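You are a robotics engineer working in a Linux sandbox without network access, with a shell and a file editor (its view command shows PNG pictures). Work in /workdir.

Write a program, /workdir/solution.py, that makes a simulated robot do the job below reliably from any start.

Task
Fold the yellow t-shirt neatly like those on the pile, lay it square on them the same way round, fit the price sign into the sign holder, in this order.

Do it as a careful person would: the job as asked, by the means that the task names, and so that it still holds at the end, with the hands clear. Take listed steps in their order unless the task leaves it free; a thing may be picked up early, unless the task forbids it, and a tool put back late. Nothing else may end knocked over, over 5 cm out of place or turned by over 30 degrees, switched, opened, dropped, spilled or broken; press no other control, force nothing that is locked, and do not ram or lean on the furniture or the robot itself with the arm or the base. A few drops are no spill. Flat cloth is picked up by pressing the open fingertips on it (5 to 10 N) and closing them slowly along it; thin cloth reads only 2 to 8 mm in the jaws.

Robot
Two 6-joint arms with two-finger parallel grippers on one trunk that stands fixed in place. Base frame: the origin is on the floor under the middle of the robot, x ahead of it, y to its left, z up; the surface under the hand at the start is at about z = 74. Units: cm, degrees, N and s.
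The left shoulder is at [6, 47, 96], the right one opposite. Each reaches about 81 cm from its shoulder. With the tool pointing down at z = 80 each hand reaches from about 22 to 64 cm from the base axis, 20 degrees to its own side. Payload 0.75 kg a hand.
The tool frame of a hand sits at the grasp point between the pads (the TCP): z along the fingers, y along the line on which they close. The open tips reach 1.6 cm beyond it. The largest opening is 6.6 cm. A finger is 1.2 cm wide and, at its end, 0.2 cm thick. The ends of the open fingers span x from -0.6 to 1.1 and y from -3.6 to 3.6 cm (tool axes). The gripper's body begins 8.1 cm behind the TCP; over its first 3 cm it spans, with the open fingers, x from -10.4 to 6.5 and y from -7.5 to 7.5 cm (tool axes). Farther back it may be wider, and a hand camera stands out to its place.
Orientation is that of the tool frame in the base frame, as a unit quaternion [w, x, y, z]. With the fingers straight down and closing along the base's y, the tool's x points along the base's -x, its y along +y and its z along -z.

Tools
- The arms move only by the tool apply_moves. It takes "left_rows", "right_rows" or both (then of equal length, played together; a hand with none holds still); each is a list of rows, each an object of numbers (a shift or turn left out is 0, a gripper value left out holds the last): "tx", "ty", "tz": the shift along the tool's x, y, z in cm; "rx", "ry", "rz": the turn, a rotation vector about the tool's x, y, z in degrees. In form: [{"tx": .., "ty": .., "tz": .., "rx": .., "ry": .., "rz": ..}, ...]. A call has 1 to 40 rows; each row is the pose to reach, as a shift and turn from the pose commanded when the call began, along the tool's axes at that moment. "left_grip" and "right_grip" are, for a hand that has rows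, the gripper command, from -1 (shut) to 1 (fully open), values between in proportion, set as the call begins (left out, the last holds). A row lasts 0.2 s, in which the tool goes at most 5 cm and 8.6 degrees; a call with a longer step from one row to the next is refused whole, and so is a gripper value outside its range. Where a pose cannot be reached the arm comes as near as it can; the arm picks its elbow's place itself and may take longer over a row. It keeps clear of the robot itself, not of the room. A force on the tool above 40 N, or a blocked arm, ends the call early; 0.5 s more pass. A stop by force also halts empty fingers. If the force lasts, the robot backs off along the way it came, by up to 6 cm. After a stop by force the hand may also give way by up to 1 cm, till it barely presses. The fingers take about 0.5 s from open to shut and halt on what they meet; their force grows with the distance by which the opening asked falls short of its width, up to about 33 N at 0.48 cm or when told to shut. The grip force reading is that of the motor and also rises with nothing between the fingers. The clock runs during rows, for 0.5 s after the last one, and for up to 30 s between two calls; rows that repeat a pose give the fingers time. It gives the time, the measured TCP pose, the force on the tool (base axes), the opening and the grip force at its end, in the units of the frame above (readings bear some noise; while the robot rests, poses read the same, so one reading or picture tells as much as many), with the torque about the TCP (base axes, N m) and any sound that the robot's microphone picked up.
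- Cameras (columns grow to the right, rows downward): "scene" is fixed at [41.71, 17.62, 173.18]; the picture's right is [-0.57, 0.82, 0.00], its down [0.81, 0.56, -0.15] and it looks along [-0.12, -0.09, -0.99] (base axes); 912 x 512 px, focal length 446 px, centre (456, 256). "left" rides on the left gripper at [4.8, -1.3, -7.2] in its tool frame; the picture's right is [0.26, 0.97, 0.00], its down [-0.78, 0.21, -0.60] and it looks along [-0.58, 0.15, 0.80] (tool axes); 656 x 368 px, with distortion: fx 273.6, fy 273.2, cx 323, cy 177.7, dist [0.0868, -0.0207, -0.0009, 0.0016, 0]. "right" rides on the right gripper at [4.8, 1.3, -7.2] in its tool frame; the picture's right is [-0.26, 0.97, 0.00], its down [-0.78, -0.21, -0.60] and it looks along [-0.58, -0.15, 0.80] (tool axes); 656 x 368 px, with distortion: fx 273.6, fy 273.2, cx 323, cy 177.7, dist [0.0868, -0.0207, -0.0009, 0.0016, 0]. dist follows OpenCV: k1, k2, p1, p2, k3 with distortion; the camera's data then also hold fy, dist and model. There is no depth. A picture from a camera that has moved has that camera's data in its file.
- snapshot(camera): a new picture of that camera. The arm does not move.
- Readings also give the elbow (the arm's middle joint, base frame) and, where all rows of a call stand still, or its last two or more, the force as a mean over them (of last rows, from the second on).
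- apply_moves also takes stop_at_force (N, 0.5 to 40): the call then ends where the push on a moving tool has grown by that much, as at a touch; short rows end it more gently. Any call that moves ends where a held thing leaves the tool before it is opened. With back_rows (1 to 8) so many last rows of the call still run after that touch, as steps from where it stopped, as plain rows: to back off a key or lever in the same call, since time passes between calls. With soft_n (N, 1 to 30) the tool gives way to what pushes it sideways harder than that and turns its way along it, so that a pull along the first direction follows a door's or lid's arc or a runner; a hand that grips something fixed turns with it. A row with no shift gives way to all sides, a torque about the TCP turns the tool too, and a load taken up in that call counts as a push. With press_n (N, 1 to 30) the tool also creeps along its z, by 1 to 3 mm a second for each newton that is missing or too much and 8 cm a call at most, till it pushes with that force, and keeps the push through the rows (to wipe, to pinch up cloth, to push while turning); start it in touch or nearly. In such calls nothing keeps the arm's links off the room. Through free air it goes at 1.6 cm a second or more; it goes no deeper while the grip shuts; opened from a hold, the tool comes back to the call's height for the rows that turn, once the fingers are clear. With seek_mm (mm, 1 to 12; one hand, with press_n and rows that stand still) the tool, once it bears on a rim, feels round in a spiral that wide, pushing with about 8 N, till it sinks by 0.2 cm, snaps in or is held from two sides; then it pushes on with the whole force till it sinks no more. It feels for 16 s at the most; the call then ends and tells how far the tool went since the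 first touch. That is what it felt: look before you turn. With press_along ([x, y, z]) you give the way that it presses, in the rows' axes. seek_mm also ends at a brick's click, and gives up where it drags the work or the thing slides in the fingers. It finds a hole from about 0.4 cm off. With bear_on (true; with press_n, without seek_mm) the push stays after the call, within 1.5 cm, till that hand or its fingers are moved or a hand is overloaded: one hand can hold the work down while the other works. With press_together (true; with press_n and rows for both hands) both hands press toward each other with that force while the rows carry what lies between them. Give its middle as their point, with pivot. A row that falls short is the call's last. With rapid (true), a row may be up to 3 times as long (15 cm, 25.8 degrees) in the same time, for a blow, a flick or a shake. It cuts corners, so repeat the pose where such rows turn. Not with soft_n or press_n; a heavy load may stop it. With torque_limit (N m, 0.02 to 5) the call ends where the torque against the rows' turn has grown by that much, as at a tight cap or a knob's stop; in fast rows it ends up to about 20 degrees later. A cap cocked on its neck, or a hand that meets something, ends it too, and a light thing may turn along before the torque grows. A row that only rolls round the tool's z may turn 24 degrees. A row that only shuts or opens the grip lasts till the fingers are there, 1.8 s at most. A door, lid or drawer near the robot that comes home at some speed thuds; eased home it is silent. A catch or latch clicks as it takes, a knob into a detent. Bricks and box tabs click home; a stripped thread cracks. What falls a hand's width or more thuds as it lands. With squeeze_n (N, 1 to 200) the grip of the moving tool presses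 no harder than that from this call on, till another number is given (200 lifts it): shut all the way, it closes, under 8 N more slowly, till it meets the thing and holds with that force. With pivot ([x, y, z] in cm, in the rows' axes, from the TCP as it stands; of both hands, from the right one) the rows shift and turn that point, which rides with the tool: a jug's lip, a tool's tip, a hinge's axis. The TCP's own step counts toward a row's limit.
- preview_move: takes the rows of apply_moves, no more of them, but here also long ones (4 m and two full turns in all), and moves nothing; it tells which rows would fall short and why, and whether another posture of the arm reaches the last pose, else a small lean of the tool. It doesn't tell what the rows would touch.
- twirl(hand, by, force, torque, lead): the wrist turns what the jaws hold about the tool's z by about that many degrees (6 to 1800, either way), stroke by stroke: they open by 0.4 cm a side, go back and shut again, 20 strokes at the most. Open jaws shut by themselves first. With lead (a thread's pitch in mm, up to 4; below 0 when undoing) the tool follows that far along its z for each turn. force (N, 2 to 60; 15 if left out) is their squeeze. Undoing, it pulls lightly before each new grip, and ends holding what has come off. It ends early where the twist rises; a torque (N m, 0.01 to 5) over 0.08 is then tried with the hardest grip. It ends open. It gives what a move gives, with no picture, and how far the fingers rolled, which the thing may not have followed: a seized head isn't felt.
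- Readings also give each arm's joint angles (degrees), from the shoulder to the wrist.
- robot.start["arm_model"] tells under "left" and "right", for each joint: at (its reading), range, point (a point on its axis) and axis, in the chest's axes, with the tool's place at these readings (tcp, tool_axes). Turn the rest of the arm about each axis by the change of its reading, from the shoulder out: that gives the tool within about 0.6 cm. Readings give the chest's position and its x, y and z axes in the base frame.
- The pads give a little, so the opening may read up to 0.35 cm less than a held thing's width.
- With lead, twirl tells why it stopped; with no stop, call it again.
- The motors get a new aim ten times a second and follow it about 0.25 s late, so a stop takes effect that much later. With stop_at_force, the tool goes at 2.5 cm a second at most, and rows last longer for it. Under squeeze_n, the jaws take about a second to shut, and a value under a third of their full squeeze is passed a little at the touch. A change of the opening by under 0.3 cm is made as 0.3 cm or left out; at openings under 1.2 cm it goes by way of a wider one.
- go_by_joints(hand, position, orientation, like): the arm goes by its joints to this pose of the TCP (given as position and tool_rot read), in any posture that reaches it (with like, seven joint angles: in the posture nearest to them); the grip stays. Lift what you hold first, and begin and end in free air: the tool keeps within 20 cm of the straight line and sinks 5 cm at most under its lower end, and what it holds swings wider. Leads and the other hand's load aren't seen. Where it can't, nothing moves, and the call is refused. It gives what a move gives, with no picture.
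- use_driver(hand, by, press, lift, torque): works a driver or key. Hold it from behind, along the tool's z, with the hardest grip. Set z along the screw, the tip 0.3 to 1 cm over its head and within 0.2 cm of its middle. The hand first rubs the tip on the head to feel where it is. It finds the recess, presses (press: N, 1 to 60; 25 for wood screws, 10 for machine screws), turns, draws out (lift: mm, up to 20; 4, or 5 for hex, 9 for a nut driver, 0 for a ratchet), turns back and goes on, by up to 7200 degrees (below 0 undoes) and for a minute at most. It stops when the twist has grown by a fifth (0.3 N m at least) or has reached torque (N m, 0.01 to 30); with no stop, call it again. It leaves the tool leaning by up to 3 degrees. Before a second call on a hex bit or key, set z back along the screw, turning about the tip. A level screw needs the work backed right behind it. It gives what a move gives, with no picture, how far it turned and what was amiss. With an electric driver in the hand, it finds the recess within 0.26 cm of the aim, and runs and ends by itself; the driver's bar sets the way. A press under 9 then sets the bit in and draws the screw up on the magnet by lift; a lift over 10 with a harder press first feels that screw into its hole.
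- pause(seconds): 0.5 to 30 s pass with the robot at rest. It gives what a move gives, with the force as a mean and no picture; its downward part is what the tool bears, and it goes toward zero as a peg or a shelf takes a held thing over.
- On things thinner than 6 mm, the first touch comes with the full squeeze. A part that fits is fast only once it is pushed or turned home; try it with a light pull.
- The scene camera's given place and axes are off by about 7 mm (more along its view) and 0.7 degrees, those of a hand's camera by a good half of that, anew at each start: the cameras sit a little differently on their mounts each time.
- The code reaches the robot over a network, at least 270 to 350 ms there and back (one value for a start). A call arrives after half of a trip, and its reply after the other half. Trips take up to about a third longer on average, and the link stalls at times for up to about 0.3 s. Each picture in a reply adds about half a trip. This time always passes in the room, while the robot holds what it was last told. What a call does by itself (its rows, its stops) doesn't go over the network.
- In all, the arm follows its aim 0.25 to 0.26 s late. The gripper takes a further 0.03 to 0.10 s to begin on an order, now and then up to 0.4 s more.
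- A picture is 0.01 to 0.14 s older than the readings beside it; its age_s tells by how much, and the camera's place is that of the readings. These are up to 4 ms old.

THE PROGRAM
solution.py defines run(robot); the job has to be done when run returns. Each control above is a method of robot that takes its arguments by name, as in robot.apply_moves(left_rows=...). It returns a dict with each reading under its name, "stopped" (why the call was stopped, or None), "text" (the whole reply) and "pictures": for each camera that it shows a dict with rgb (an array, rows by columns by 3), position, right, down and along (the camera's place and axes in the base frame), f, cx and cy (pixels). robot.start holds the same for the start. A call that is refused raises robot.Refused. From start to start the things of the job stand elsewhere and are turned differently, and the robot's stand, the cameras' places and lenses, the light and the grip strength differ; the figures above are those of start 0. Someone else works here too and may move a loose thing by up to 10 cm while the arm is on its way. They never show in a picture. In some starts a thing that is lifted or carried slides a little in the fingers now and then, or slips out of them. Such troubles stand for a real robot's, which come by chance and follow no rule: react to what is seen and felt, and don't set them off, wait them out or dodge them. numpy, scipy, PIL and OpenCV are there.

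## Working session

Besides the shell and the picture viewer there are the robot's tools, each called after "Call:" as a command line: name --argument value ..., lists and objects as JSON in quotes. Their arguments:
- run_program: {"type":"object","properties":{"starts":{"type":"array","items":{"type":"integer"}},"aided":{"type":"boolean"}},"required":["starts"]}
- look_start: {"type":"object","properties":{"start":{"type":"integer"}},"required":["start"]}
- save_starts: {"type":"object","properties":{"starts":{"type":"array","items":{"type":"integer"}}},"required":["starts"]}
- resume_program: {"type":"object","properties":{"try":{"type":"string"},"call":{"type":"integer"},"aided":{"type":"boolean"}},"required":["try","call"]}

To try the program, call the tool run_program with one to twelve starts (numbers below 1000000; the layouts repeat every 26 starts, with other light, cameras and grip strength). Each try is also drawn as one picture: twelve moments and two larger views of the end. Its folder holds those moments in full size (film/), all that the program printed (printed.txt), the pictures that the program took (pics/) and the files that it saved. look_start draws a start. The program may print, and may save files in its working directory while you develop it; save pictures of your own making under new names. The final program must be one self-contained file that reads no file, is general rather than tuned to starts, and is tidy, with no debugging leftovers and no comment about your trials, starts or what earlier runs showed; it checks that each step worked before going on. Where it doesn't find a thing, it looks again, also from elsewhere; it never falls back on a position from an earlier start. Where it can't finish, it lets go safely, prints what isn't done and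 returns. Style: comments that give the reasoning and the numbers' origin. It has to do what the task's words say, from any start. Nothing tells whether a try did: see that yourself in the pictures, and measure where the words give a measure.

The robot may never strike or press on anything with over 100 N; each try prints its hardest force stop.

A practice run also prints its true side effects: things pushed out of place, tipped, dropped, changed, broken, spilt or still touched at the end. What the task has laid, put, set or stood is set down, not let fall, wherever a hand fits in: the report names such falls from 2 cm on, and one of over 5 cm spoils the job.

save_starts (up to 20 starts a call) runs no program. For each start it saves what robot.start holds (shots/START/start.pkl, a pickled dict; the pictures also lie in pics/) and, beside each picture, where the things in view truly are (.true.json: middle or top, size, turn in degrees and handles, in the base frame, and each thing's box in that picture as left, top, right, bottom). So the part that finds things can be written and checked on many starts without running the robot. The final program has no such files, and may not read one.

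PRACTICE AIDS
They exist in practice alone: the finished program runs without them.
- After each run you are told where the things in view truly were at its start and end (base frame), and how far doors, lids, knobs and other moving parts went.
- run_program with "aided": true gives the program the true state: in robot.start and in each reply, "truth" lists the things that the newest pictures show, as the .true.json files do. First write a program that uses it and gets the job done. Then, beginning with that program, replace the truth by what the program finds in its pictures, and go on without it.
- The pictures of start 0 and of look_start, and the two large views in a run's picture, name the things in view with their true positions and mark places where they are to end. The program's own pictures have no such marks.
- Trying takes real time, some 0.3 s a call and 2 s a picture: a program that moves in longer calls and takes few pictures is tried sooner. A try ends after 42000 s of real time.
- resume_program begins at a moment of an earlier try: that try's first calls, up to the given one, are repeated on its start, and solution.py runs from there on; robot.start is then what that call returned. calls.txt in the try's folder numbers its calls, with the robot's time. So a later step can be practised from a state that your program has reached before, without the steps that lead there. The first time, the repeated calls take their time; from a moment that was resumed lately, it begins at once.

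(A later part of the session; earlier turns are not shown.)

```bash
cd /workdir; cat src/p5*.py
```

```text
# ---------------------------------------------------------------- the job

SIDES = {"left": 1, "right": -1}
HELD = 0.08                     # cloth in the jaws reads 0.2 cm or more, empty jaws 0.03 at most


class Grip(NamedTuple):
    """A pinch of cloth: where, the hand's heading, the jaws' opening, the way to more cloth, and
    the least tilt of the hand."""
    spot: np.ndarray
    heading: float
    jaws: float
    inward: np.ndarray
    tilt: float = 0.0


class Job:
    def __init__(self, robot):
        self.robot, self.arms = robot, Arms(robot)
        self.camera_error = ()
        self.room = self.home = self.last_view = None
        self.heap_moved = False

    # ------------------------------------------------------------ looking

    def picture(self, camera):
        return self.robot.snapshot(camera=camera)["pictures"][camera]

    def scene(self):
        return View(self.picture("scene"), *self.camera_error)

    def hand_view(self, hand):
        picture = self.picture(hand)
        (read, read_turn), (true, true_turn) = self.arms.reading(hand), self.arms.pose(hand)
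        turn, lens = true_turn * read_turn.inv(), np.array(picture["position"]) - read
        return View(picture, true + turn.apply(lens) - read - lens, turn)

    def views(self, *spots):
        """The scene with the hands out of it; then, if more is asked for, each spot from a hand."""
        self.arms.park()
        self.last_view = self.scene()
        yield self.last_view
        for spot in spots:
            hand = min(HANDS, key=lambda hand: distance(hand, spot))
            # The camera sees past the fingers best some 20 cm ahead of a hand held this high.
            out = way(bearing(hand, spot)) * max(distance(hand, spot) - 20, 24)
            self.arms.go(hand, radial(hand, at(SHOULDER[hand] + out, 112), 10), jaws=6.6, hold=2)
            view = self.hand_view(hand)
            self.arms.park()
            yield view

    def search(self, finder, *spots):
        return next((found for found in map(finder, self.views(*spots)) if found is not None), None)

    def find(self, what, finder, *spots):
        found = self.search(finder, *spots)
        if found is None:
            raise Trouble(f"the {what} is not to be seen")
        return found

    def disturbed(self):
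        """Whether there now is cloth where the last look showed bare table: someone has moved it."""
        bare = ndimage.binary_erosion(Chart.of(self.last_view, "table", TABLE) > 0.5, iterations=3)
        view = self.scene()
        # The darkest sides of the arms may take on any hue.
        area = np.sum(bare & (Chart.of(view, "cloth", TABLE) > 0.5) & (Chart.of(view, "light", TABLE) > -0.5)) * Chart.STEP ** 2
        log('DISTURBED', area)  #DEV
        return area > 12

    def calibrate(self):
        """Show the shut fingertips to the scene camera, to make arms and camera agree."""
        arms, picture = self.arms, self.picture("scene")
        empty, sightings = View(picture), []
        # Wrists bent down and up by turns, which tells the forearm's error from the waist's.
        for count, (z, dx, dy, least) in enumerate([(104, 8, 10, 30), (104, -4, 10, 30), (94, -4, 10, 85), (94, 8, 10, 85),
                                                    (98, 2, 14, 85), (108, 2, 7, 60)]):
            if count >= 4 and all(sum(seen[0] == hand for seen in sightings) >= 3 for hand in HANDS):
                break
            axis = empty.axes[2]
            middle = np.clip(empty.position + axis * (z - empty.position[2]) / axis[2], (36, -6, z), (46, 12, z))
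            poses = {}
            for hand, side in SIDES.items():
                point = middle + vec(dx, dy * side, 0)
                # Seen from less than 60 degrees off its length, the gripper hides its fingertips.
                tilts = [tilt for tilt in range(least, 90, 5)
                         if aim(bearing(hand, point), tilt).apply(UP) @ unit(point - empty.position) < 0.5]
                poses[hand] = leaned(hand, point, aim(bearing(hand, point), min(tilts, default=90)))
            arms.move({hand: [pose] for hand, pose in poses.items()}, dict.fromkeys(HANDS, 0), hold=2)
            view = self.scene()
            for hand in HANDS:
                point, turn = arms.reading(hand)
                tip = point + TIP * turn.apply(UP)
                offset = fingertip_offset(view, empty, tip, turn.apply(UP))
                if offset is not None:
                    sightings.append((hand, (point, turn), view.project(tip + offset)))
        self.camera_error, errors = fit_errors(picture, sightings)
        log('CAL', len(sightings), self.camera_error[0], self.camera_error[1].as_rotvec(degrees=True), *errors.values())  #DEV
        for hand in HANDS:
            arms.set_errors(hand, errors[hand])

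    def survey(self):
        """Find the holder, the sign and the pile, and map the table."""
        ahead = [vec(x, y, 0) for x in (40, 60) for y in (-15, 15)]
        holder = self.find("sign holder", find_holder, *ahead)
        sign = self.find("sign", lambda view: find_sign(view, holder), holder(-10), holder(-10, -12), holder(10))
        self.home = self.find("pile", find_pile, *ahead[::-1])
        self.room = Room(self.last_view, holder, sign, self.home)
        log('SURVEY', holder, sign, self.home, 'edge', self.room.edge)  #DEV

    def check_things(self):
        """Note where pile and sign are in the last view, in case someone has moved them."""
        room, view = self.room, self.last_view
        sign, pile = find_sign(view, room.holder), find_pile(view, room.pile)
        if sign:
            room.sign, room.sign_stands = sign
        if pile and not pile.near(room.pile, 1.5, 8):
            log('PILE MOVED', room.pile, pile)  #DEV
            self.home = Place(self.home.origin + pile.origin - room.pile.origin,
                              self.home.heading + pile.heading - room.pile.heading)
            room.pile = pile

    def hover(self, points):
        """Bring the hands over these points. False if things were moved since the last look."""
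        self.arms.move({hand: [radial(hand, at(point, 93))] for hand, point in points.items()})
        return not self.disturbed()

    def look_again(self):
        next(self.views())
        self.check_things()

    # ------------------------------------------------------------ the pile

    def drag(self, hand, start, shift, turn, jaws):
        """Press the open fingertips on something and draw it along by friction, turning it."""
        arms, heading = self.arms, bearing(hand, start + shift / 2)
        steps = [(start + shift * share, heading + turn * (share - 0.5)) for share in np.linspace(0, 1, 7)]
        tilt = next((tilt for tilt in range(10, 47, 3) if all(posture(hand, *touching(*step, tilt))[0] > 1 for step in steps)), 47)
        poses = [touching(*step, tilt) for step in steps]
        arms.touch_down({hand: poses[0]}, {hand: jaws})
        arms.play({hand: [arms.aimed[hand]] * 6}, **arms.pressing(hand, 8))
        off = arms.aimed[hand][0] - poses[0][0]
        arms.go(hand, *[(point + off, rotation) for point, rotation in poses[1:]], step=1, hold=1, **arms.pressing(hand, 8))
        arms.lift([hand], 8)

    def bring_pile(self):
        """Draw the pile to where both hands reach it."""
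        room = self.room
        for _ in range(5):
            cost, stroke = room.plan(self.home)
            log('PLAN', cost, stroke)  #DEV
            if stroke is None:
                return
            if self.hover({stroke.hand: stroke.start}):
                self.drag(stroke.hand, at(stroke.start, PILE_TOP), stroke.shift, stroke.pile.heading - room.pile.heading, 6.6)
                room.pile = self.find("pile", lambda view: find_pile(view, stroke.pile), stroke.pile.origin)
                log('PILE want', stroke.pile, 'got', room.pile, room.lay_cost(room.pile.origin, room.pile.heading))  #DEV
                if room.lay_cost(room.pile.origin, room.pile.heading) < 2.5:
                    return
            else:
                self.look_again()
        raise Trouble("the pile does not come within reach")

    def return_pile(self):
        """Push the pile home by its lowest shirt; pressing on top would only shift the new one."""
        arms, room = self.arms, self.room
        for _ in range(6):
            stroke = None if self.home.near(room.pile, *MAY_STAY) else room.push_home(self.home)
            if stroke is None:
                break
            log('PUSH', stroke)  #DEV
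            hand, along = stroke.hand, unit(stroke.shift)
            length = np.linalg.norm(stroke.shift) + 0.5      # the soft arm ends about that short
            points = [at(stroke.start + along * s, TABLE + 1.3) for s in (*np.linspace(-3.5, length, 5), length - 2.5)]
            poses = [touching(point, *level(hand, point, stroke.heading, 25)) for point in points]
            if not self.hover({hand: points[0]}):
                room.pile = self.find("pile", lambda view: find_pile(view, room.pile, STACK_LOOK), room.pile.origin)
                continue
            arms.go(hand, leaned(hand, poses[0][0] + UP * 9, poses[0][1]), jaws=0)
            arms.settle(hand, poses[0], tries=1, step=2)
            sag = at(vec(0, 0), arms.aimed[hand][0][2] - poses[0][0][2])
            arms.go(hand, *[(point + sag, turn) for point, turn in poses[1:]], step=1)
            arms.lift([hand], 10)
            room.pile = self.find("pile", lambda view: find_pile(view, stroke.pile, STACK_LOOK), stroke.pile.origin)
            log('PILE want', stroke.pile, 'got', room.pile, 'home', self.home)  #DEV
        if not self.home.near(room.pile, 4.5, 28):
            raise Trouble("the pile is not back in its place")

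    # ------------------------------------------------------------ the shirt

    def find_shirt(self):
        """The points that the loose shirt covers, from a view that shows all of it."""
        def whole(view):
            cloth = loose_cloth(view, self.room.pile)
            return cloth if cloth is not None and whole_in_view(view, cloth) else None

        self.look_again()
        part = loose_cloth(self.last_view, self.room.pile)
        if part is not None and whole_in_view(self.last_view, part):
            return part
        spots = [] if part is None else [part.mean(0)]
        return self.find("shirt", whole, *spots, vec(52, 35, 0), vec(42, 22, 0), vec(60, 20, 0))

    def slide_heap(self, middle, spots, goal):
        """Slide the heap by its top till the right sleeve's spot is at the goal, the other left of it."""
        arms = self.arms
        turn = Rot.from_euler("z", wrap(80 - heading_of(spots["left"] - spots["right"])), degrees=True)
        point, lean = radial("left", at(middle, TABLE + 2.6))
        arms.go("left", (point + UP * 6, lean), (point, lean), jaws=6.6, step=3)
        arms.set_jaws({"left": 0})
        end = leaned("left", at(goal + turn.apply(middle - spots["right"]), TABLE + 3.5), turn * aim(bearing("left", point)))
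        for _ in range(3):                        # the loose folds give, which the robot reports as a loss
            if arms.go("left", end, step=3):
                break
        arms.set_jaws({"left": 4.3})
        arms.lift(["left"], 14)

    def tow(self, spot, goal):
        """Draw a sleeve's end over the table with the left hand."""
        self.pinch({"left": Grip(spot, bearing("left", spot), 4, -way(bearing("left", spot)))})
        turn = self.arms.aimed["left"][1]
        self.carry({"left": [leaned("left", at(point, TABLE + 3.5), turn) for point in (spot, goal)]}, step=2)
        self.release(["left"], 3)

    def place_heap(self, pile):
        """Get the heap clear of a pile at that place, and both sleeves' ends within reach. Gives these."""
        for count in range(5):
            cloth = self.find_shirt()
            # As first found, the right cuff stands open, and its top seems to stick out farthest.
            room, (right, left) = self.room.with_things(pile=pile), sleeve_ends(cloth, 0 if self.heap_moved else -25)
            spots = {"right": right + 1.5 * unit(left - right), "left": left + 2.2 * unit(right - left)}
            spare, goal = min(room.pinch_room(hand, spot) for hand, spot in spots.items()), room.heap_place()
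            miss = np.linalg.norm(spots["right"] - goal)
            log('HEAP', len(cloth) / 16, cloth.mean(0), *spots.values(), spare, room.to_pile(cloth).min(), goal)  #DEV
            spots = self.cheat(spots, cloth)  #DEV
            if (spare > -0.7 * count and room.to_pile(cloth).min() > -count) or miss < 2:
                return spots
            if self.heap_moved and room.pinch_room("left", spots["right"]) > -2 and miss < 16:
                if self.hover({"left": spots["right"]}):
                    self.tow(spots["right"], goal)
            elif self.hover({"left": cloth.mean(0)}):
                self.slide_heap(cloth.mean(0), spots, goal)
                self.heap_moved = True
        raise Trouble("the shirt's sleeves do not come within reach")

    def pinch(self, grips, force=6):
        """Press the open fingertips on the cloth and shut them along it, hand after hand.
        Gives the headings that the hands came to have."""
        arms, headings = self.arms, {}
        for _ in range(3):
            poses = {}
            for hand, grip in grips.items():
                spot = at(grip.spot, self.room.height(grip.spot) + 0.3)
                headings[hand], tilt = level(hand, spot, grip.heading, grip.tilt)
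                poses[hand] = touching(spot, headings[hand], tilt)
            arms.touch_down(poses, {hand: grip.jaws for hand, grip in grips.items()})
            for hand in grips:
                arms.play({hand: [arms.aimed[hand]] * 5}, **arms.pressing(hand, force))
                arms.set_jaws({hand: 1.3}, **arms.pressing(hand, force))
                # Only a plain call shuts the jaws with their full force.
                point, turn = arms.aimed[hand]
                arms.play({hand: [(point - 0.3 * UP, turn)]}, {hand: 0})
                self.grip_test(hand)  #DEV
            # After a miss the fingers try again farther in.
            grips = {hand: grip._replace(spot=grip.spot + 1.2 * grip.inward)
                     for hand, grip in grips.items() if arms.opening(hand) < HELD}
            if not grips:
                return headings
        raise Trouble("the fingers get no hold of the cloth")

    def check_hold(self, hands=HANDS):
        if any(self.arms.opening(hand) < HELD for hand in hands):
            raise Trouble("the shirt slipped from the fingers")

    def carry(self, routes, **options):
        """Move the hands with the cloth in them."""
        self.arms.move(routes, **options)
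        self.check_hold(routes)
        # The soft arms trail by up to 5 cm.
        if any(np.linalg.norm(self.arms.pose(hand)[0] - poses[-1][0]) > 7 for hand, poses in routes.items()):
            raise Trouble("the arms do not get through with the shirt")

    def release(self, hands, jaws):
        self.arms.set_jaws(dict.fromkeys(hands, jaws))
        self.arms.lift(hands, 9, step=3)

    def spread(self):
        """Hang the shirt by its sleeves' ends, shake it out and lay it down face up."""
        arms, room = self.arms, self.room
        for _ in range(4):
            spots = self.place_heap(room.pile)
            if self.hover(spots):
                break
        across = unit(spots["left"] - spots["right"])
        self.pinch({hand: Grip(spots[hand], heading_of(across), 4, -side * across) for hand, side in SIDES.items()})
        # The heap's bulk lies on the shoulders, and would wrap round them if they were lifted
        # straight up. Drawn ahead, low and taut, they come out from under it. The right hand has
        # to clear the pile.
        line = Place(spots["left"], -12)
        span = np.linalg.norm(spots["left"] - spots["right"])
        self.carry({"left": [carrying("left", line(ahead, 0, z), 15) for ahead, z in ((1, 79), (8, 82), (18, 88), (18, 96))],
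                    "right": [carrying("right", line(ahead, -width, z), 15)
                              for ahead, width, z in ((1, span, 87), (8, span / 2 + 18, 89), (18, 42, 91), (18, 43, 96))]}, step=3)
        self.scene()  #DEV
        _, hem = room.flat_place()
        log('FLAT PLAN', hem)  #DEV

        def routes(*path):
            points = {hand: [hem(ahead, SLEEVE * side, z) for ahead, z in path] for hand, side in SIDES.items()}
            return {hand: [carrying(hand, at(point, max(point[2], room.height(point, 3) + 4)), 15) for point in points[hand]]
                    for hand in HANDS}

        self.carry(routes((12, 117)))
        arms.play(routes(*[(ahead, 117) for ahead in (16, 18, 14, 9, 6, 10, 15, 18, 14, 10, 7, 5, 4, 3)]), rapid=True)
        self.carry(routes((0, 115)), hold=5)
        self.scene()  #DEV
        # The hem, 33 cm under the hands, lands first; then they go ahead as fast as they sink.
        self.carry(routes((-3, 109), (-1.5, 106.5), (5, 102.5), (26, 83), (29, 80)), step=3)
        self.release(HANDS, 4)
        return Place(hem(HALF), hem.heading)

    def double(self, line):
        """Lift the shirt by its side seams, at that line across it, and lay it down doubled."""
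        room = self.room
        for _ in range(4):
            line = self.search(lambda view: find_flat(view, line), line(-10))
            if line is None:
                raise Trouble("the shirt does not lie spread out")
            self.check_things()
            spots = {hand: line(0, SEAM * side) for hand, side in SIDES.items()}
            if self.hover(spots):
                break
        headings = self.pinch({hand: Grip(spots[hand], line.heading + 90, 3.5, -side * line.left) for hand, side in SIDES.items()})
        fold = Place(room.pile(*DOUBLED), room.pile.heading)
        log('DOUBLED PLAN', fold)  #DEV

        def pose(hand, place, along, z):
            if hand == "right":                   # at the end of its reach when it pinched
                return carrying(hand, place(along, -SEAM, z), 15)
            # The left side comes down beside the pile.
            point = place(along, SEAM, z - 2)
            return carrying(hand, point, 0, headings[hand] + place.heading - line.heading - bearing(hand, point))

        def routes(place, *path):
            return {hand: [pose(hand, place, along, PILE_TOP + z) for along, z in path] for hand in HANDS}

        # Both halves must hang free, although a rising arm trails by 5 cm.
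        self.carry(routes(line, (3, 11), (6, 34)), step=3.5)
        self.carry(routes(fold, (TRAIL, 32)), step=3.5, hold=3)
        self.scene()  #DEV
        # The fold drops 1 cm behind the fingers.
        self.carry(routes(fold, (TRAIL, 24), (TRAIL - 7, 18.5), (3.5, 5), (1, 3.5)), step=2.5)
        self.release(HANDS, 3.5)
        return fold

    def lay(self, fold):
        """Hang the doubled shirt from its right crease and lay it on the pile in a Z."""
        arms, pile = self.arms, self.room.pile
        for _ in range(4):
            fold = self.search(lambda view: find_doubled(view, fold), fold(11))
            if fold is None:
                raise Trouble("the shirt does not lie neatly doubled")
            spots = {"right": fold(FAR_PINCH, -CREASE), "left": fold(NEAR_PINCH, -CREASE)}
            if self.hover(spots):
                break
        # The jaws close across the crease, which forms it. Fingers that both rest on the top sheets
        # leave the hem behind; so the right hand is turned till one rests beyond the shoulder.
        headings = self.pinch({"right": Grip(spots["right"], fold.heading + 33, 5, -fold.ahead, 35),
                               "left": Grip(spots["left"], fold.heading - 15, 4, fold.ahead, 45)}, PRESS)
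        start, goal = Place(spots["left"], fold.heading), Place(pile(NEAR_PINCH - NECK / 2), pile.heading)

        def point(hand, place, left, z):
            return place((FAR_PINCH - NEAR_PINCH) * (hand == "right"), left, PILE_TOP + z)

        def pose(hand, place, left, z):
            # A hand that twisted would pleat the cloth.
            spot = point(hand, place, left, z)
            return carrying(hand, spot, 35 if hand == "right" else 50, headings[hand] - bearing(hand, spot))

        def routes(place, *path):
            return {hand: [pose(hand, place, *step) for step in path] for hand in HANDS}

        self.carry(routes(start, (0.5, 13)), step=2.5, hold=1)
        self.hand_view("right"), self.scene()  #DEV
        self.carry(routes(goal, (-1, 25), (-5, 40)), step=3.5, hold=4)
        self.scene(), self.hand_view("left")  #DEV
        # The left sleeve and flap go down leftward, the front back over them, the right flap under it.
        for path in (((-5.5, 34), (-1, 30), (10.8, 17.5)), ((-5, 6), (-7.2, 3.8))):
            self.carry(routes(goal, *path[:-1], (path[-1][0], path[-1][1] + 1)), step=2.5)
            arms.trim({hand: point(hand, goal, *path[-1]) for hand in HANDS})
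            log('MISS', *[goal.to_own(arms.pose(hand)[0]) - goal.to_own(point(hand, goal, *path[-1])) for hand in HANDS])  #DEV
            self.scene()  #DEV
        self.release(HANDS, 2.5)
```

```bash
cd /workdir; cat src/p3.py
```

```text
# ---------------------------------------------------------------- pictures

class Camera:
    """The camera of a picture, shifted and turned from where the picture says it is."""

    def __init__(self, picture, shift=np.zeros(3), turn=Rot.identity()):
        self.position = np.array(picture["position"], float) + shift
        self.axes = turn.apply([picture["right"], picture["down"], picture["along"]])
        self.focal = vec(picture["f"], picture.get("fy", picture["f"]))
        self.centre = vec(picture["cx"], picture["cy"])
        self.dist = picture.get("dist")

    def project(self, points):
        own = (points - self.position) @ self.axes.T
        xy = own[..., :2] / np.maximum(own[..., 2:], 1e-3)
        if self.dist is not None:
            k1, k2, p1, p2, k3 = self.dist
            x, y = xy[..., 0], xy[..., 1]
            r2 = np.minimum(x * x + y * y, 3.0)       # the model folds back beyond the picture
            radial = 1 + k1 * r2 + k2 * r2 ** 2 + k3 * r2 ** 3
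            xy = np.stack([x * radial + 2 * p1 * x * y + p2 * (r2 + 2 * x * x),
                           y * radial + p1 * (r2 + 2 * y * y) + 2 * p2 * x * y], -1)
        return xy * self.focal + self.centre


class View(Camera):
    """A picture, sorted into the colours of the job."""

    def __init__(self, picture, shift=np.zeros(3), turn=Rot.identity()):
        super().__init__(picture, shift, turn)
        # Colour ratios are taken relative to the green table's, which cancels the camera's
        # colour cast and most of the shadows.
        rgb = cv2.GaussianBlur(picture["rgb"].astype(np.float32), (0, 0), 0.7)
        r, g, b = np.moveaxis(np.log(rgb + 4), -1, 0)
        ratios = np.stack([r - g, b - g, g], -1)
        greenish = (r - g < -0.1) & (b - g < -0.05) & (rgb[..., 1] > 50)
        table_colour = np.median(ratios[greenish], axis=0) if greenish.mean() > 0.02 else vec(-0.19, -0.25, 4.8)
        red, blue, light = np.moveaxis(ratios - table_colour, -1, 0).astype(np.float32)
        # Clusters as (red, blue): table (0, 0), cloth (0.4, -0.4), holder (0.7, -0.05), sign and
        # robot (0.3, 0.2), the print's mountain (0.1, 0.6) and sun (1.05, -0.15).
        neutral = ramp(blue + 0.5 * red, 0.08, 0.26) * ramp(red, 0.60, 0.45) * ramp(blue - red, 0.45, 0.30)
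        self.maps = {
            "table": ramp(red, 0.26, 0.10) * ramp(red, -0.26, -0.16) * ramp(blue, 0.20, 0.10),
            "cloth": ramp(red, 0.12, 0.30) * ramp(blue + 1.3 * np.maximum(red - 0.42, 0), -0.05, -0.25),
            "holder": ramp(red, 0.25, 0.55) * ramp(blue, -0.32, -0.20) * ramp(light, -0.15, -0.35),
            "grey": neutral * ramp(light, 0.25, 0.05),
            "sign": ramp(red, 0.06, 0.24) * ramp(red, 0.60, 0.45) * ramp(blue, -0.15, -0.02) * ramp(light, -0.1, -0.4),
            "mountain": ramp(blue, 0.35, 0.50) * ramp(light, -1.0, -0.8),
            "sun": ramp(red, 0.75, 0.90) * ramp(light, -0.65, -0.50),
            "light": light,
        }

    def sample(self, colour, points):
        """How much the picture shows of a colour at these points; NaN where they are out of view."""
        uv = self.project(points)
        return ndimage.map_coordinates(self.maps[colour], [uv[..., 1], uv[..., 0]], order=1, cval=np.nan)

    def sees(self, points):
        return ~np.isnan(self.sample("table", points))


class Chart:
    """A grid over the ground that the arms can reach, to see pictures as from straight above."""
    STEP = 0.25
    POINTS = np.stack(np.meshgrid(np.arange(15, 95, STEP), np.arange(-50, 75, STEP), 0.0, indexing="ij"), -1)[:, :, 0]

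    @classmethod
    def of(cls, view, colour, z):
        return view.sample(colour, cls.POINTS + UP * z)

    @classmethod
    def cells(cls, points):
        cells = np.round((points - cls.POINTS[0, 0])[..., :2] / cls.STEP).astype(np.int32)
        return np.clip(cells, 0, np.array(cls.POINTS.shape[:2], np.int32) - 1)

    @classmethod
    def read(cls, chart, points):
        return chart[tuple(np.moveaxis(cls.cells(points), -1, 0))]

    @classmethod
    def blobs(cls, mask, least):
        """The connected parts of at least that area (cm2), each as its points, largest first."""
        labels, count = ndimage.label(mask)
        sizes = np.bincount(labels.ravel(), minlength=count + 1) * cls.STEP ** 2
        return [cls.POINTS[labels == k] for k in np.argsort(-sizes) if k and sizes[k] >= least]


class Outline:
    """The edge of an upright prism, to be matched against the edge of a colour in a picture.

    corners run counter-clockwise in the thing's own frame. A side that faces the camera ends in
    the picture at the thing's foot, any other at its top.
    """

    def __init__(self, colour, corners, foot, top, closed=True, spacing=0.5):
        corners = np.array(corners, float)
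        points, normals = [], []
        for a, b in list(zip(corners, np.roll(corners, -1, 0)))[:None if closed else -1]:
            count = max(1, round(np.linalg.norm(b - a) / spacing))
            points += [[*(a + (b - a) * (i + 0.5) / count), 0] for i in range(count)]
            normals += [unit(vec(b[1] - a[1], a[0] - b[0], 0))] * count
        self.colour, self.foot, self.top = colour, foot, top
        self.corners, self.points, self.normals = np.pad(corners, ((0, 0), (0, 1))), np.array(points), np.array(normals)

    def edge(self, view, place):
        """Points along the edge as the camera sees it, and the outward directions there."""
        points = place.to_base(self.points)
        normals = place.to_base(self.normals) - place.origin
        points[:, 2] = np.where(np.sum((view.position - points) * normals, -1) > 0, self.foot, self.top)
        return points, normals

    def contrast(self, view, place, band):
        """Per edge point, the colour's share just inside minus just outside; NaN if unseen."""
        points, normals = self.edge(view, place)
        steps = np.array([-1, -0.6, -0.2, 0.2, 0.6, 1])[:, None, None] * band
        shares = view.sample(self.colour, points + normals * steps)
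        return shares[:3].mean(0) - shares[3:].mean(0)

    def match(self, view, place, band):
        """The share of the edge that is in view, and its mean contrast there."""
        contrast = self.contrast(view, place, band)
        seen = ~np.isnan(contrast)
        return seen.mean(), contrast[seen].mean() if seen.any() else 0.0


class Block(Outline):
    """The outline of a small box, whose upright edges are a large part of what is seen."""

    def edge(self, view, place):
        rays = np.vstack([place.to_base(self.corners + UP * z) for z in (self.foot, self.top)]) - view.position
        level = view.position + rays * (self.top - view.position[2]) / rays[:, 2:]
        hull = level[cv2.convexHull(level[:, :2].astype(np.float32), returnPoints=False).ravel()]
        sides = np.roll(hull, -1, 0) - hull
        lengths = np.linalg.norm(sides, axis=1)
        along = (np.arange(len(self.points)) + 0.5) / len(self.points) * lengths.sum()
        side = np.searchsorted(np.cumsum(lengths), along)
        ahead = sides[side] / lengths[side, None]
        return hull[side] + ahead * (along - (np.cumsum(lengths) - lengths)[side])[:, None], np.cross(ahead, UP)


def descend(cost, start, steps):
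    start = np.array(start, float)
    simplex = np.vstack([start, start + np.diag(steps)])
    return minimize(cost, start, method="Nelder-Mead",
                    options={"initial_simplex": simplex, "xatol": 0.01, "fatol": 0.01})


def fit(view, outlines, guesses, bands):
    """The place, near one of the guesses, where the outlines match best; bands narrow in turn."""
    def cost(x, band):
        return -sum(np.nansum(outline.contrast(view, Place(x, x[2]), band)) for outline in outlines)

    size = np.linalg.norm(outlines[0].points, axis=1).mean()
    found = sorted(([*guess.origin[:2], guess.heading] for guess in guesses), key=lambda x: cost(x, bands[0]))[:4]
    for band in bands:
        fits = [descend(lambda x: cost(x, band), x, [band, band, np.degrees(band / size)]) for x in found]
        found = [min(fits, key=lambda result: result.fun).x]
    return Place(found[0], found[0][2])


def box(long, wide):
    return [(-long / 2, -wide / 2), (long / 2, -wide / 2), (long / 2, wide / 2), (-long / 2, wide / 2)]


def mirrored(right_half):
    return right_half + [(ahead, -left) for ahead, left in right_half[::-1]]


def print_outlines(neck, z):
    """The sun and the blue mountain on the chest, for a shirt with its neck points that far ahead."""
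    sun = [(neck - 12 + 1.5 * np.cos(a), -2.35 + 1.5 * np.sin(a)) for a in np.arange(12) * np.pi / 6]
    mountain = [(neck - 17.2, 0.3), (neck - 15.3, -0.6), (neck - 13, 1.0), (neck - 13, 2.4), (neck - 17.2, 5.2)]
    return [Outline("sun", sun, z, z), Outline("mountain", mountain, z, z)]


# A folded shirt from above, about the middle of its box, collar ahead.
FOLDED = mirrored([(-11, -4), (-10.3, -8.4), (0, -8.9), (8.8, -9), (9.6, -6.9), (11, -5.1), (9.9, -2)])
PILE_LOOK = [Outline("cloth", FOLDED, TABLE + 1, PILE_TOP - 0.3), *print_outlines(11, PILE_TOP)]
STACK_LOOK = [Outline("cloth", FOLDED, TABLE + 1, STACK_TOP - 1.5), *print_outlines(11, STACK_TOP)]
# The spread shirt's lower half, about the middle of its hem.
FLAT_LOOK = [Outline("cloth", [(20, 15.5), (0, 15.5), (0, -15.5), (20, -15.5)], TABLE, TABLE + 0.4, closed=False)]
# The print of the doubled shirt on the pile, about the middle of its fold.
DOUBLED_LOOK = print_outlines(NECK, PILE_TOP + 1)
HOLDER_LOOK = [Block("holder", box(HOLDER_LONG, HOLDER_WIDE), TABLE + 0.5, HOLDER_TOP, spacing=0.25)]
# The lower half of the standing sign mirrors the table's green.
SIGN_LOOK = [Block("sign", box(SIGN_WIDE, SIGN_THICK), TABLE + SIGN_HIGH / 2, TABLE + SIGN_HIGH, spacing=0.2)]
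FALLEN_SIGN_LOOK = [Block("sign", box(SIGN_WIDE, SIGN_HIGH), TABLE + SIGN_THICK / 2, TABLE + SIGN_THICK, spacing=0.3)]


def fingertip_offset(view, empty, tip, along):
    """Where a picture shows the shut fingers' tip, less where it is read; None if it is hidden.

    The fingers are the grey wedge that the picture without hands doesn't show.
    """
    ray = tip - view.position
    place = Place(tip, heading_of(along - ray * along[2] / ray[2]))
    steps = np.arange(-6, 6, 0.1)
    own = np.stack(np.meshgrid(steps, steps, tip[2], indexing="ij"), -1)[:, :, 0]
    points = place.to_base(own)
    labels, count = ndimage.label(ndimage.binary_opening(view.sample("grey", points) - empty.sample("grey", points) > 0.4))
    if not count:
        return None
    wedge = own[labels == np.bincount(labels.ravel())[1:].argmax() + 1]
    back = wedge[:, 0].max() - wedge[:, 0]
    end = wedge[back < 0.25].mean(0)
    # The wedge widens by 0.9 cm for each cm; the gripper's body, if it hides the tip, is blunt.
    widths = [np.ptp(wedge[back < depth, 1]) for depth in (0.55, 1.55)]
    if widths[0] > 1.3 or not 0.8 < widths[1] < 3 or not view.sees(place(end[0] + 1, end[1], tip[2])[None])[0]:
        return None
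    return place(end[0] + 0.3, end[1]) - place.origin


def fit_errors(picture, sightings):
    """The errors of the scene camera (shift, turn) and of both arms, from sightings of fingertips.

    A sighting is (hand, pose as read, the tip's pixel). An arm's waist and forearm are read
    wrongly by angles that cancel at the tip when the tool points down, 64 cm from the waist's
    axis and 20 cm from the forearm's; with a straight wrist the tip is up to 3 cm off.
    """
    def misfit(x):
        camera = Camera(picture, x[:3], Rot.from_rotvec(x[3:6], degrees=True))
        errors = dict(zip(HANDS, x[6:].reshape(2, 4)))
        terms = [x[:6] / vec(0.6, 0.6, 1.0, 0.6, 0.6, 0.6)]
        for waist, roll, dx, dy in errors.values():
            terms.append([waist / 1.3, (roll + 3.2 * waist) / 0.6, dx / 0.3, dy / 0.3])
        for hand, read, pixel in sightings:
            point, turn = true_pose(hand, read, errors[hand])
            tip = point + TIP * turn.apply(UP)
            off = (camera.project(tip) - pixel) / camera.focal * (camera.position - tip)[2] / 0.15
            terms.append(off / (1 + off @ off / 9) ** 0.25)       # a stray sighting counts less
        return np.concatenate(terms)

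    x = least_squares(misfit, np.zeros(14)).x
    return (x[:3], Rot.from_rotvec(x[3:6], degrees=True)), dict(zip(HANDS, x[6:].reshape(2, 4)))


# ---------------------------------------------------------------- finding things

def table_top(view, z=TABLE):
    """The part of the chart at height z that has the table behind it."""
    green = Chart.blobs(Chart.of(view, "table", z) > 0.5, 30)
    mask = np.zeros(Chart.POINTS.shape[:2], np.uint8)
    if green:
        cells = Chart.cells(np.vstack([part for part in green if len(part) > len(green[0]) / 8]))
        cv2.fillConvexPoly(mask, cv2.convexHull(cells[:, ::-1].copy()), 1)
    return mask > 0


def best_small_thing(view, looks, blobs, band):
    """Fit each look to each blob. Gives the place and look that stand out best, or None."""
    found = []
    for blob in blobs:
        for look in looks:
            place = fit(view, look, [Place(blob.mean(0), heading) for heading in range(0, 180, 15)], (2 * band, band))
            seen, contrast = look[0].match(view, place, 2 * band)
            points, normals = look[0].edge(view, place)
            on_table = np.nanmean(view.sample("table", points + normals)) if seen else 0
            if seen > 0.7 and contrast > 0.48 and on_table > 0.4:
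                found.append((contrast + 0.3 * on_table, place, look))
    return max(found, key=lambda option: option[0])[1:] if found else None


def find_holder(view):
    brown = ndimage.binary_opening(Chart.of(view, "holder", HOLDER_TOP) > 0.5) & table_top(view, HOLDER_TOP)
    brown &= distance("right", Chart.POINTS) < 85
    blobs = [blob for blob in Chart.blobs(brown, 8) if len(blob) * Chart.STEP ** 2 < 70]
    found = best_small_thing(view, [HOLDER_LOOK], blobs, 0.4)
    return found and Place(found[0].origin, nearest_turn(found[0].heading, 90))


def find_sign(view, holder):
    """The sign's place and whether it stands; None if it isn't seen."""
    dark = (Chart.of(view, "sign", TABLE + 4) > 0.5) & ndimage.binary_erosion(table_top(view, TABLE + 4), iterations=2)
    dark &= (holder.outside(Chart.POINTS, HOLDER_LONG, HOLDER_WIDE) > 0) & (distance("right", Chart.POINTS) < 85)
    blobs = [blob for blob in Chart.blobs(ndimage.binary_opening(dark), 2.5) if len(blob) * Chart.STEP ** 2 < 45]
    found = best_small_thing(view, [SIGN_LOOK, FALLEN_SIGN_LOOK], blobs, 0.35)
    return found and (found[0], found[1] is SIGN_LOOK)


def find_pile(view, near=None, look=PILE_LOOK):
    """The pile's place, collar ahead: anywhere, or within 12 cm of where it was."""
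    cloth = ndimage.binary_fill_holes(Chart.of(view, "cloth", PILE_TOP) > 0.5)
    spots = Chart.POINTS[::8, ::8][ndimage.binary_dilation(cloth, iterations=16)[::8, ::8]]
    headings = range(-180, 180, 12) if near is None else near.heading + np.arange(-36, 37, 12)
    suns = [blob.mean(0) for blob in Chart.blobs(Chart.of(view, "sun", PILE_TOP) > 0.5, 2) if len(blob) < 300]
    guesses = [Place(sun + way(heading) + 2.35 * way(heading + 90), heading) for sun in suns for heading in headings]
    guesses += [Place(spot, heading) for spot in spots for heading in headings if abs(wrap(heading)) < 50]
    guesses = [guess for guess in guesses if near is None or np.linalg.norm(guess.origin - near.origin) < 12]
    if not guesses:
        return None
    place = fit(view, look, guesses, (2, 1, 0.5))
    seen, contrast = look[0].match(view, place, 1)
    return place if seen > 0.3 and contrast > 0.4 else None


def around(place, spread, turn):
    """Places within that many cm and degrees of a place."""
    steps = np.arange(-spread, spread + 0.1, 2)
    return [Place(place(ahead, left), place.heading + angle)
            for ahead in steps for left in steps for angle in np.arange(-turn, turn + 0.1, 6)]


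def loose_cloth(view, pile):
    """The points of the table that the loose shirt covers in the picture, or None."""
    cloth = ndimage.binary_opening(ndimage.binary_fill_holes(Chart.of(view, "cloth", TABLE) > 0.5), iterations=2)
    hidden = np.zeros(cloth.shape, np.uint8)
    corners = np.pad(box(PILE_LONG + 2, PILE_WIDE + 2), ((0, 0), (0, 1)))
    rays = np.vstack([pile.to_base(corners + UP * z) for z in (TABLE, PILE_TOP)]) - view.position
    shadow = view.position + rays * (TABLE - view.position[2]) / rays[:, 2:]
    cv2.fillConvexPoly(hidden, cv2.convexHull(Chart.cells(shadow)[:, ::-1].copy()), 1)
    blobs = Chart.blobs(cloth & (hidden == 0) & table_top(view), 25)
    return blobs[0] if blobs else None


def sleeve_ends(cloth, skew=0.0):
    """The right and the left sleeve's end: the two points of the cloth that lie farthest apart.

    With a skew, the right one is the outermost in a direction turned by that angle.
    """
    hull = cloth[cv2.convexHull(cloth[:, :2].astype(np.float32), returnPoints=False).ravel()]
    gaps = np.linalg.norm(hull[:, None] - hull, axis=-1)
    right, left = sorted(hull[list(np.unravel_index(gaps.argmax(), gaps.shape))], key=lambda end: end[1])
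    return hull[(hull @ way(heading_of(right - left) + skew)).argmax()], left


def whole_in_view(view, cloth):
    return all(view.sees(cloth + way(heading) * 1.5 + UP * TABLE).all() for heading in (0, 90, 180, 270))


def blob_near(view, colour, z, point, radius):
    """The largest patch of a colour whose middle is near a point, or None."""
    blobs = Chart.blobs(Chart.of(view, colour, z) > 0.5, 2)
    return next((blob for blob in blobs if np.linalg.norm(blob.mean(0) - at(point, 0)) < radius), None)


def find_flat(view, guess):
    """The middle of the line for the cross fold, if the shirt lies spread out about there."""
    hem = fit(view, FLAT_LOOK, around(Place(guess(-HALF), guess.heading), 8, 18), (2, 1, 0.5))
    seen, contrast = FLAT_LOOK[0].match(view, hem, 1)
    mountain = blob_near(view, "mountain", TABLE + 1, hem(27, 2.5), 7)
    covered = np.nanmean(view.sample("table", hem.to_base(combinations((8, 16, 24, 27), range(-10, 11, 5), [TABLE]))) < 0.5)
    log('FLAT', guess, hem, seen, contrast, covered, None if mountain is None else np.percentile(hem.to_own(mountain)[:, :2], [5, 50], axis=0).ravel())  #DEV
    if seen < 0.5 or contrast < 0.4 or covered < 0.9:
        return None
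    if mountain is None:
        # The shoulders, which were not held up, may lie flopped over the print. A shirt that is
        # rolled up hides it too, but is short and lies askew.
        line = Place(hem(HALF), hem.heading)
        return line if guess.to_own(line.origin)[0] < 5.5 and guess.gap(line)[1] < 14 else None
    # The mountain's foot is 25.5 cm from the hem, unless the hem is tucked under.
    tucked = 25.5 - np.percentile(hem.to_own(mountain)[:, 0], 5)
    return Place(hem(HALF - tucked * (tucked > 1.5)), hem.heading)


def find_doubled(view, guess):
    """The middle of the fold, if the shirt lies doubled about there."""
    chest = fit(view, DOUBLED_LOOK, around(guess, 4, 12), (2, 1, 0.5))
    fold = Place(chest(NECK - 14) - guess.ahead * (NECK - 14), guess.heading)
    seen, contrast = DOUBLED_LOOK[1].match(view, chest, 1)
    log('DOUBLED', guess, fold, guess.to_own(fold.origin)[:2], chest.heading - fold.heading, seen, contrast)  #DEV
    return fold if seen > 0.5 and contrast > 0.3 and guess.gap(fold)[0] < 4 else None
```

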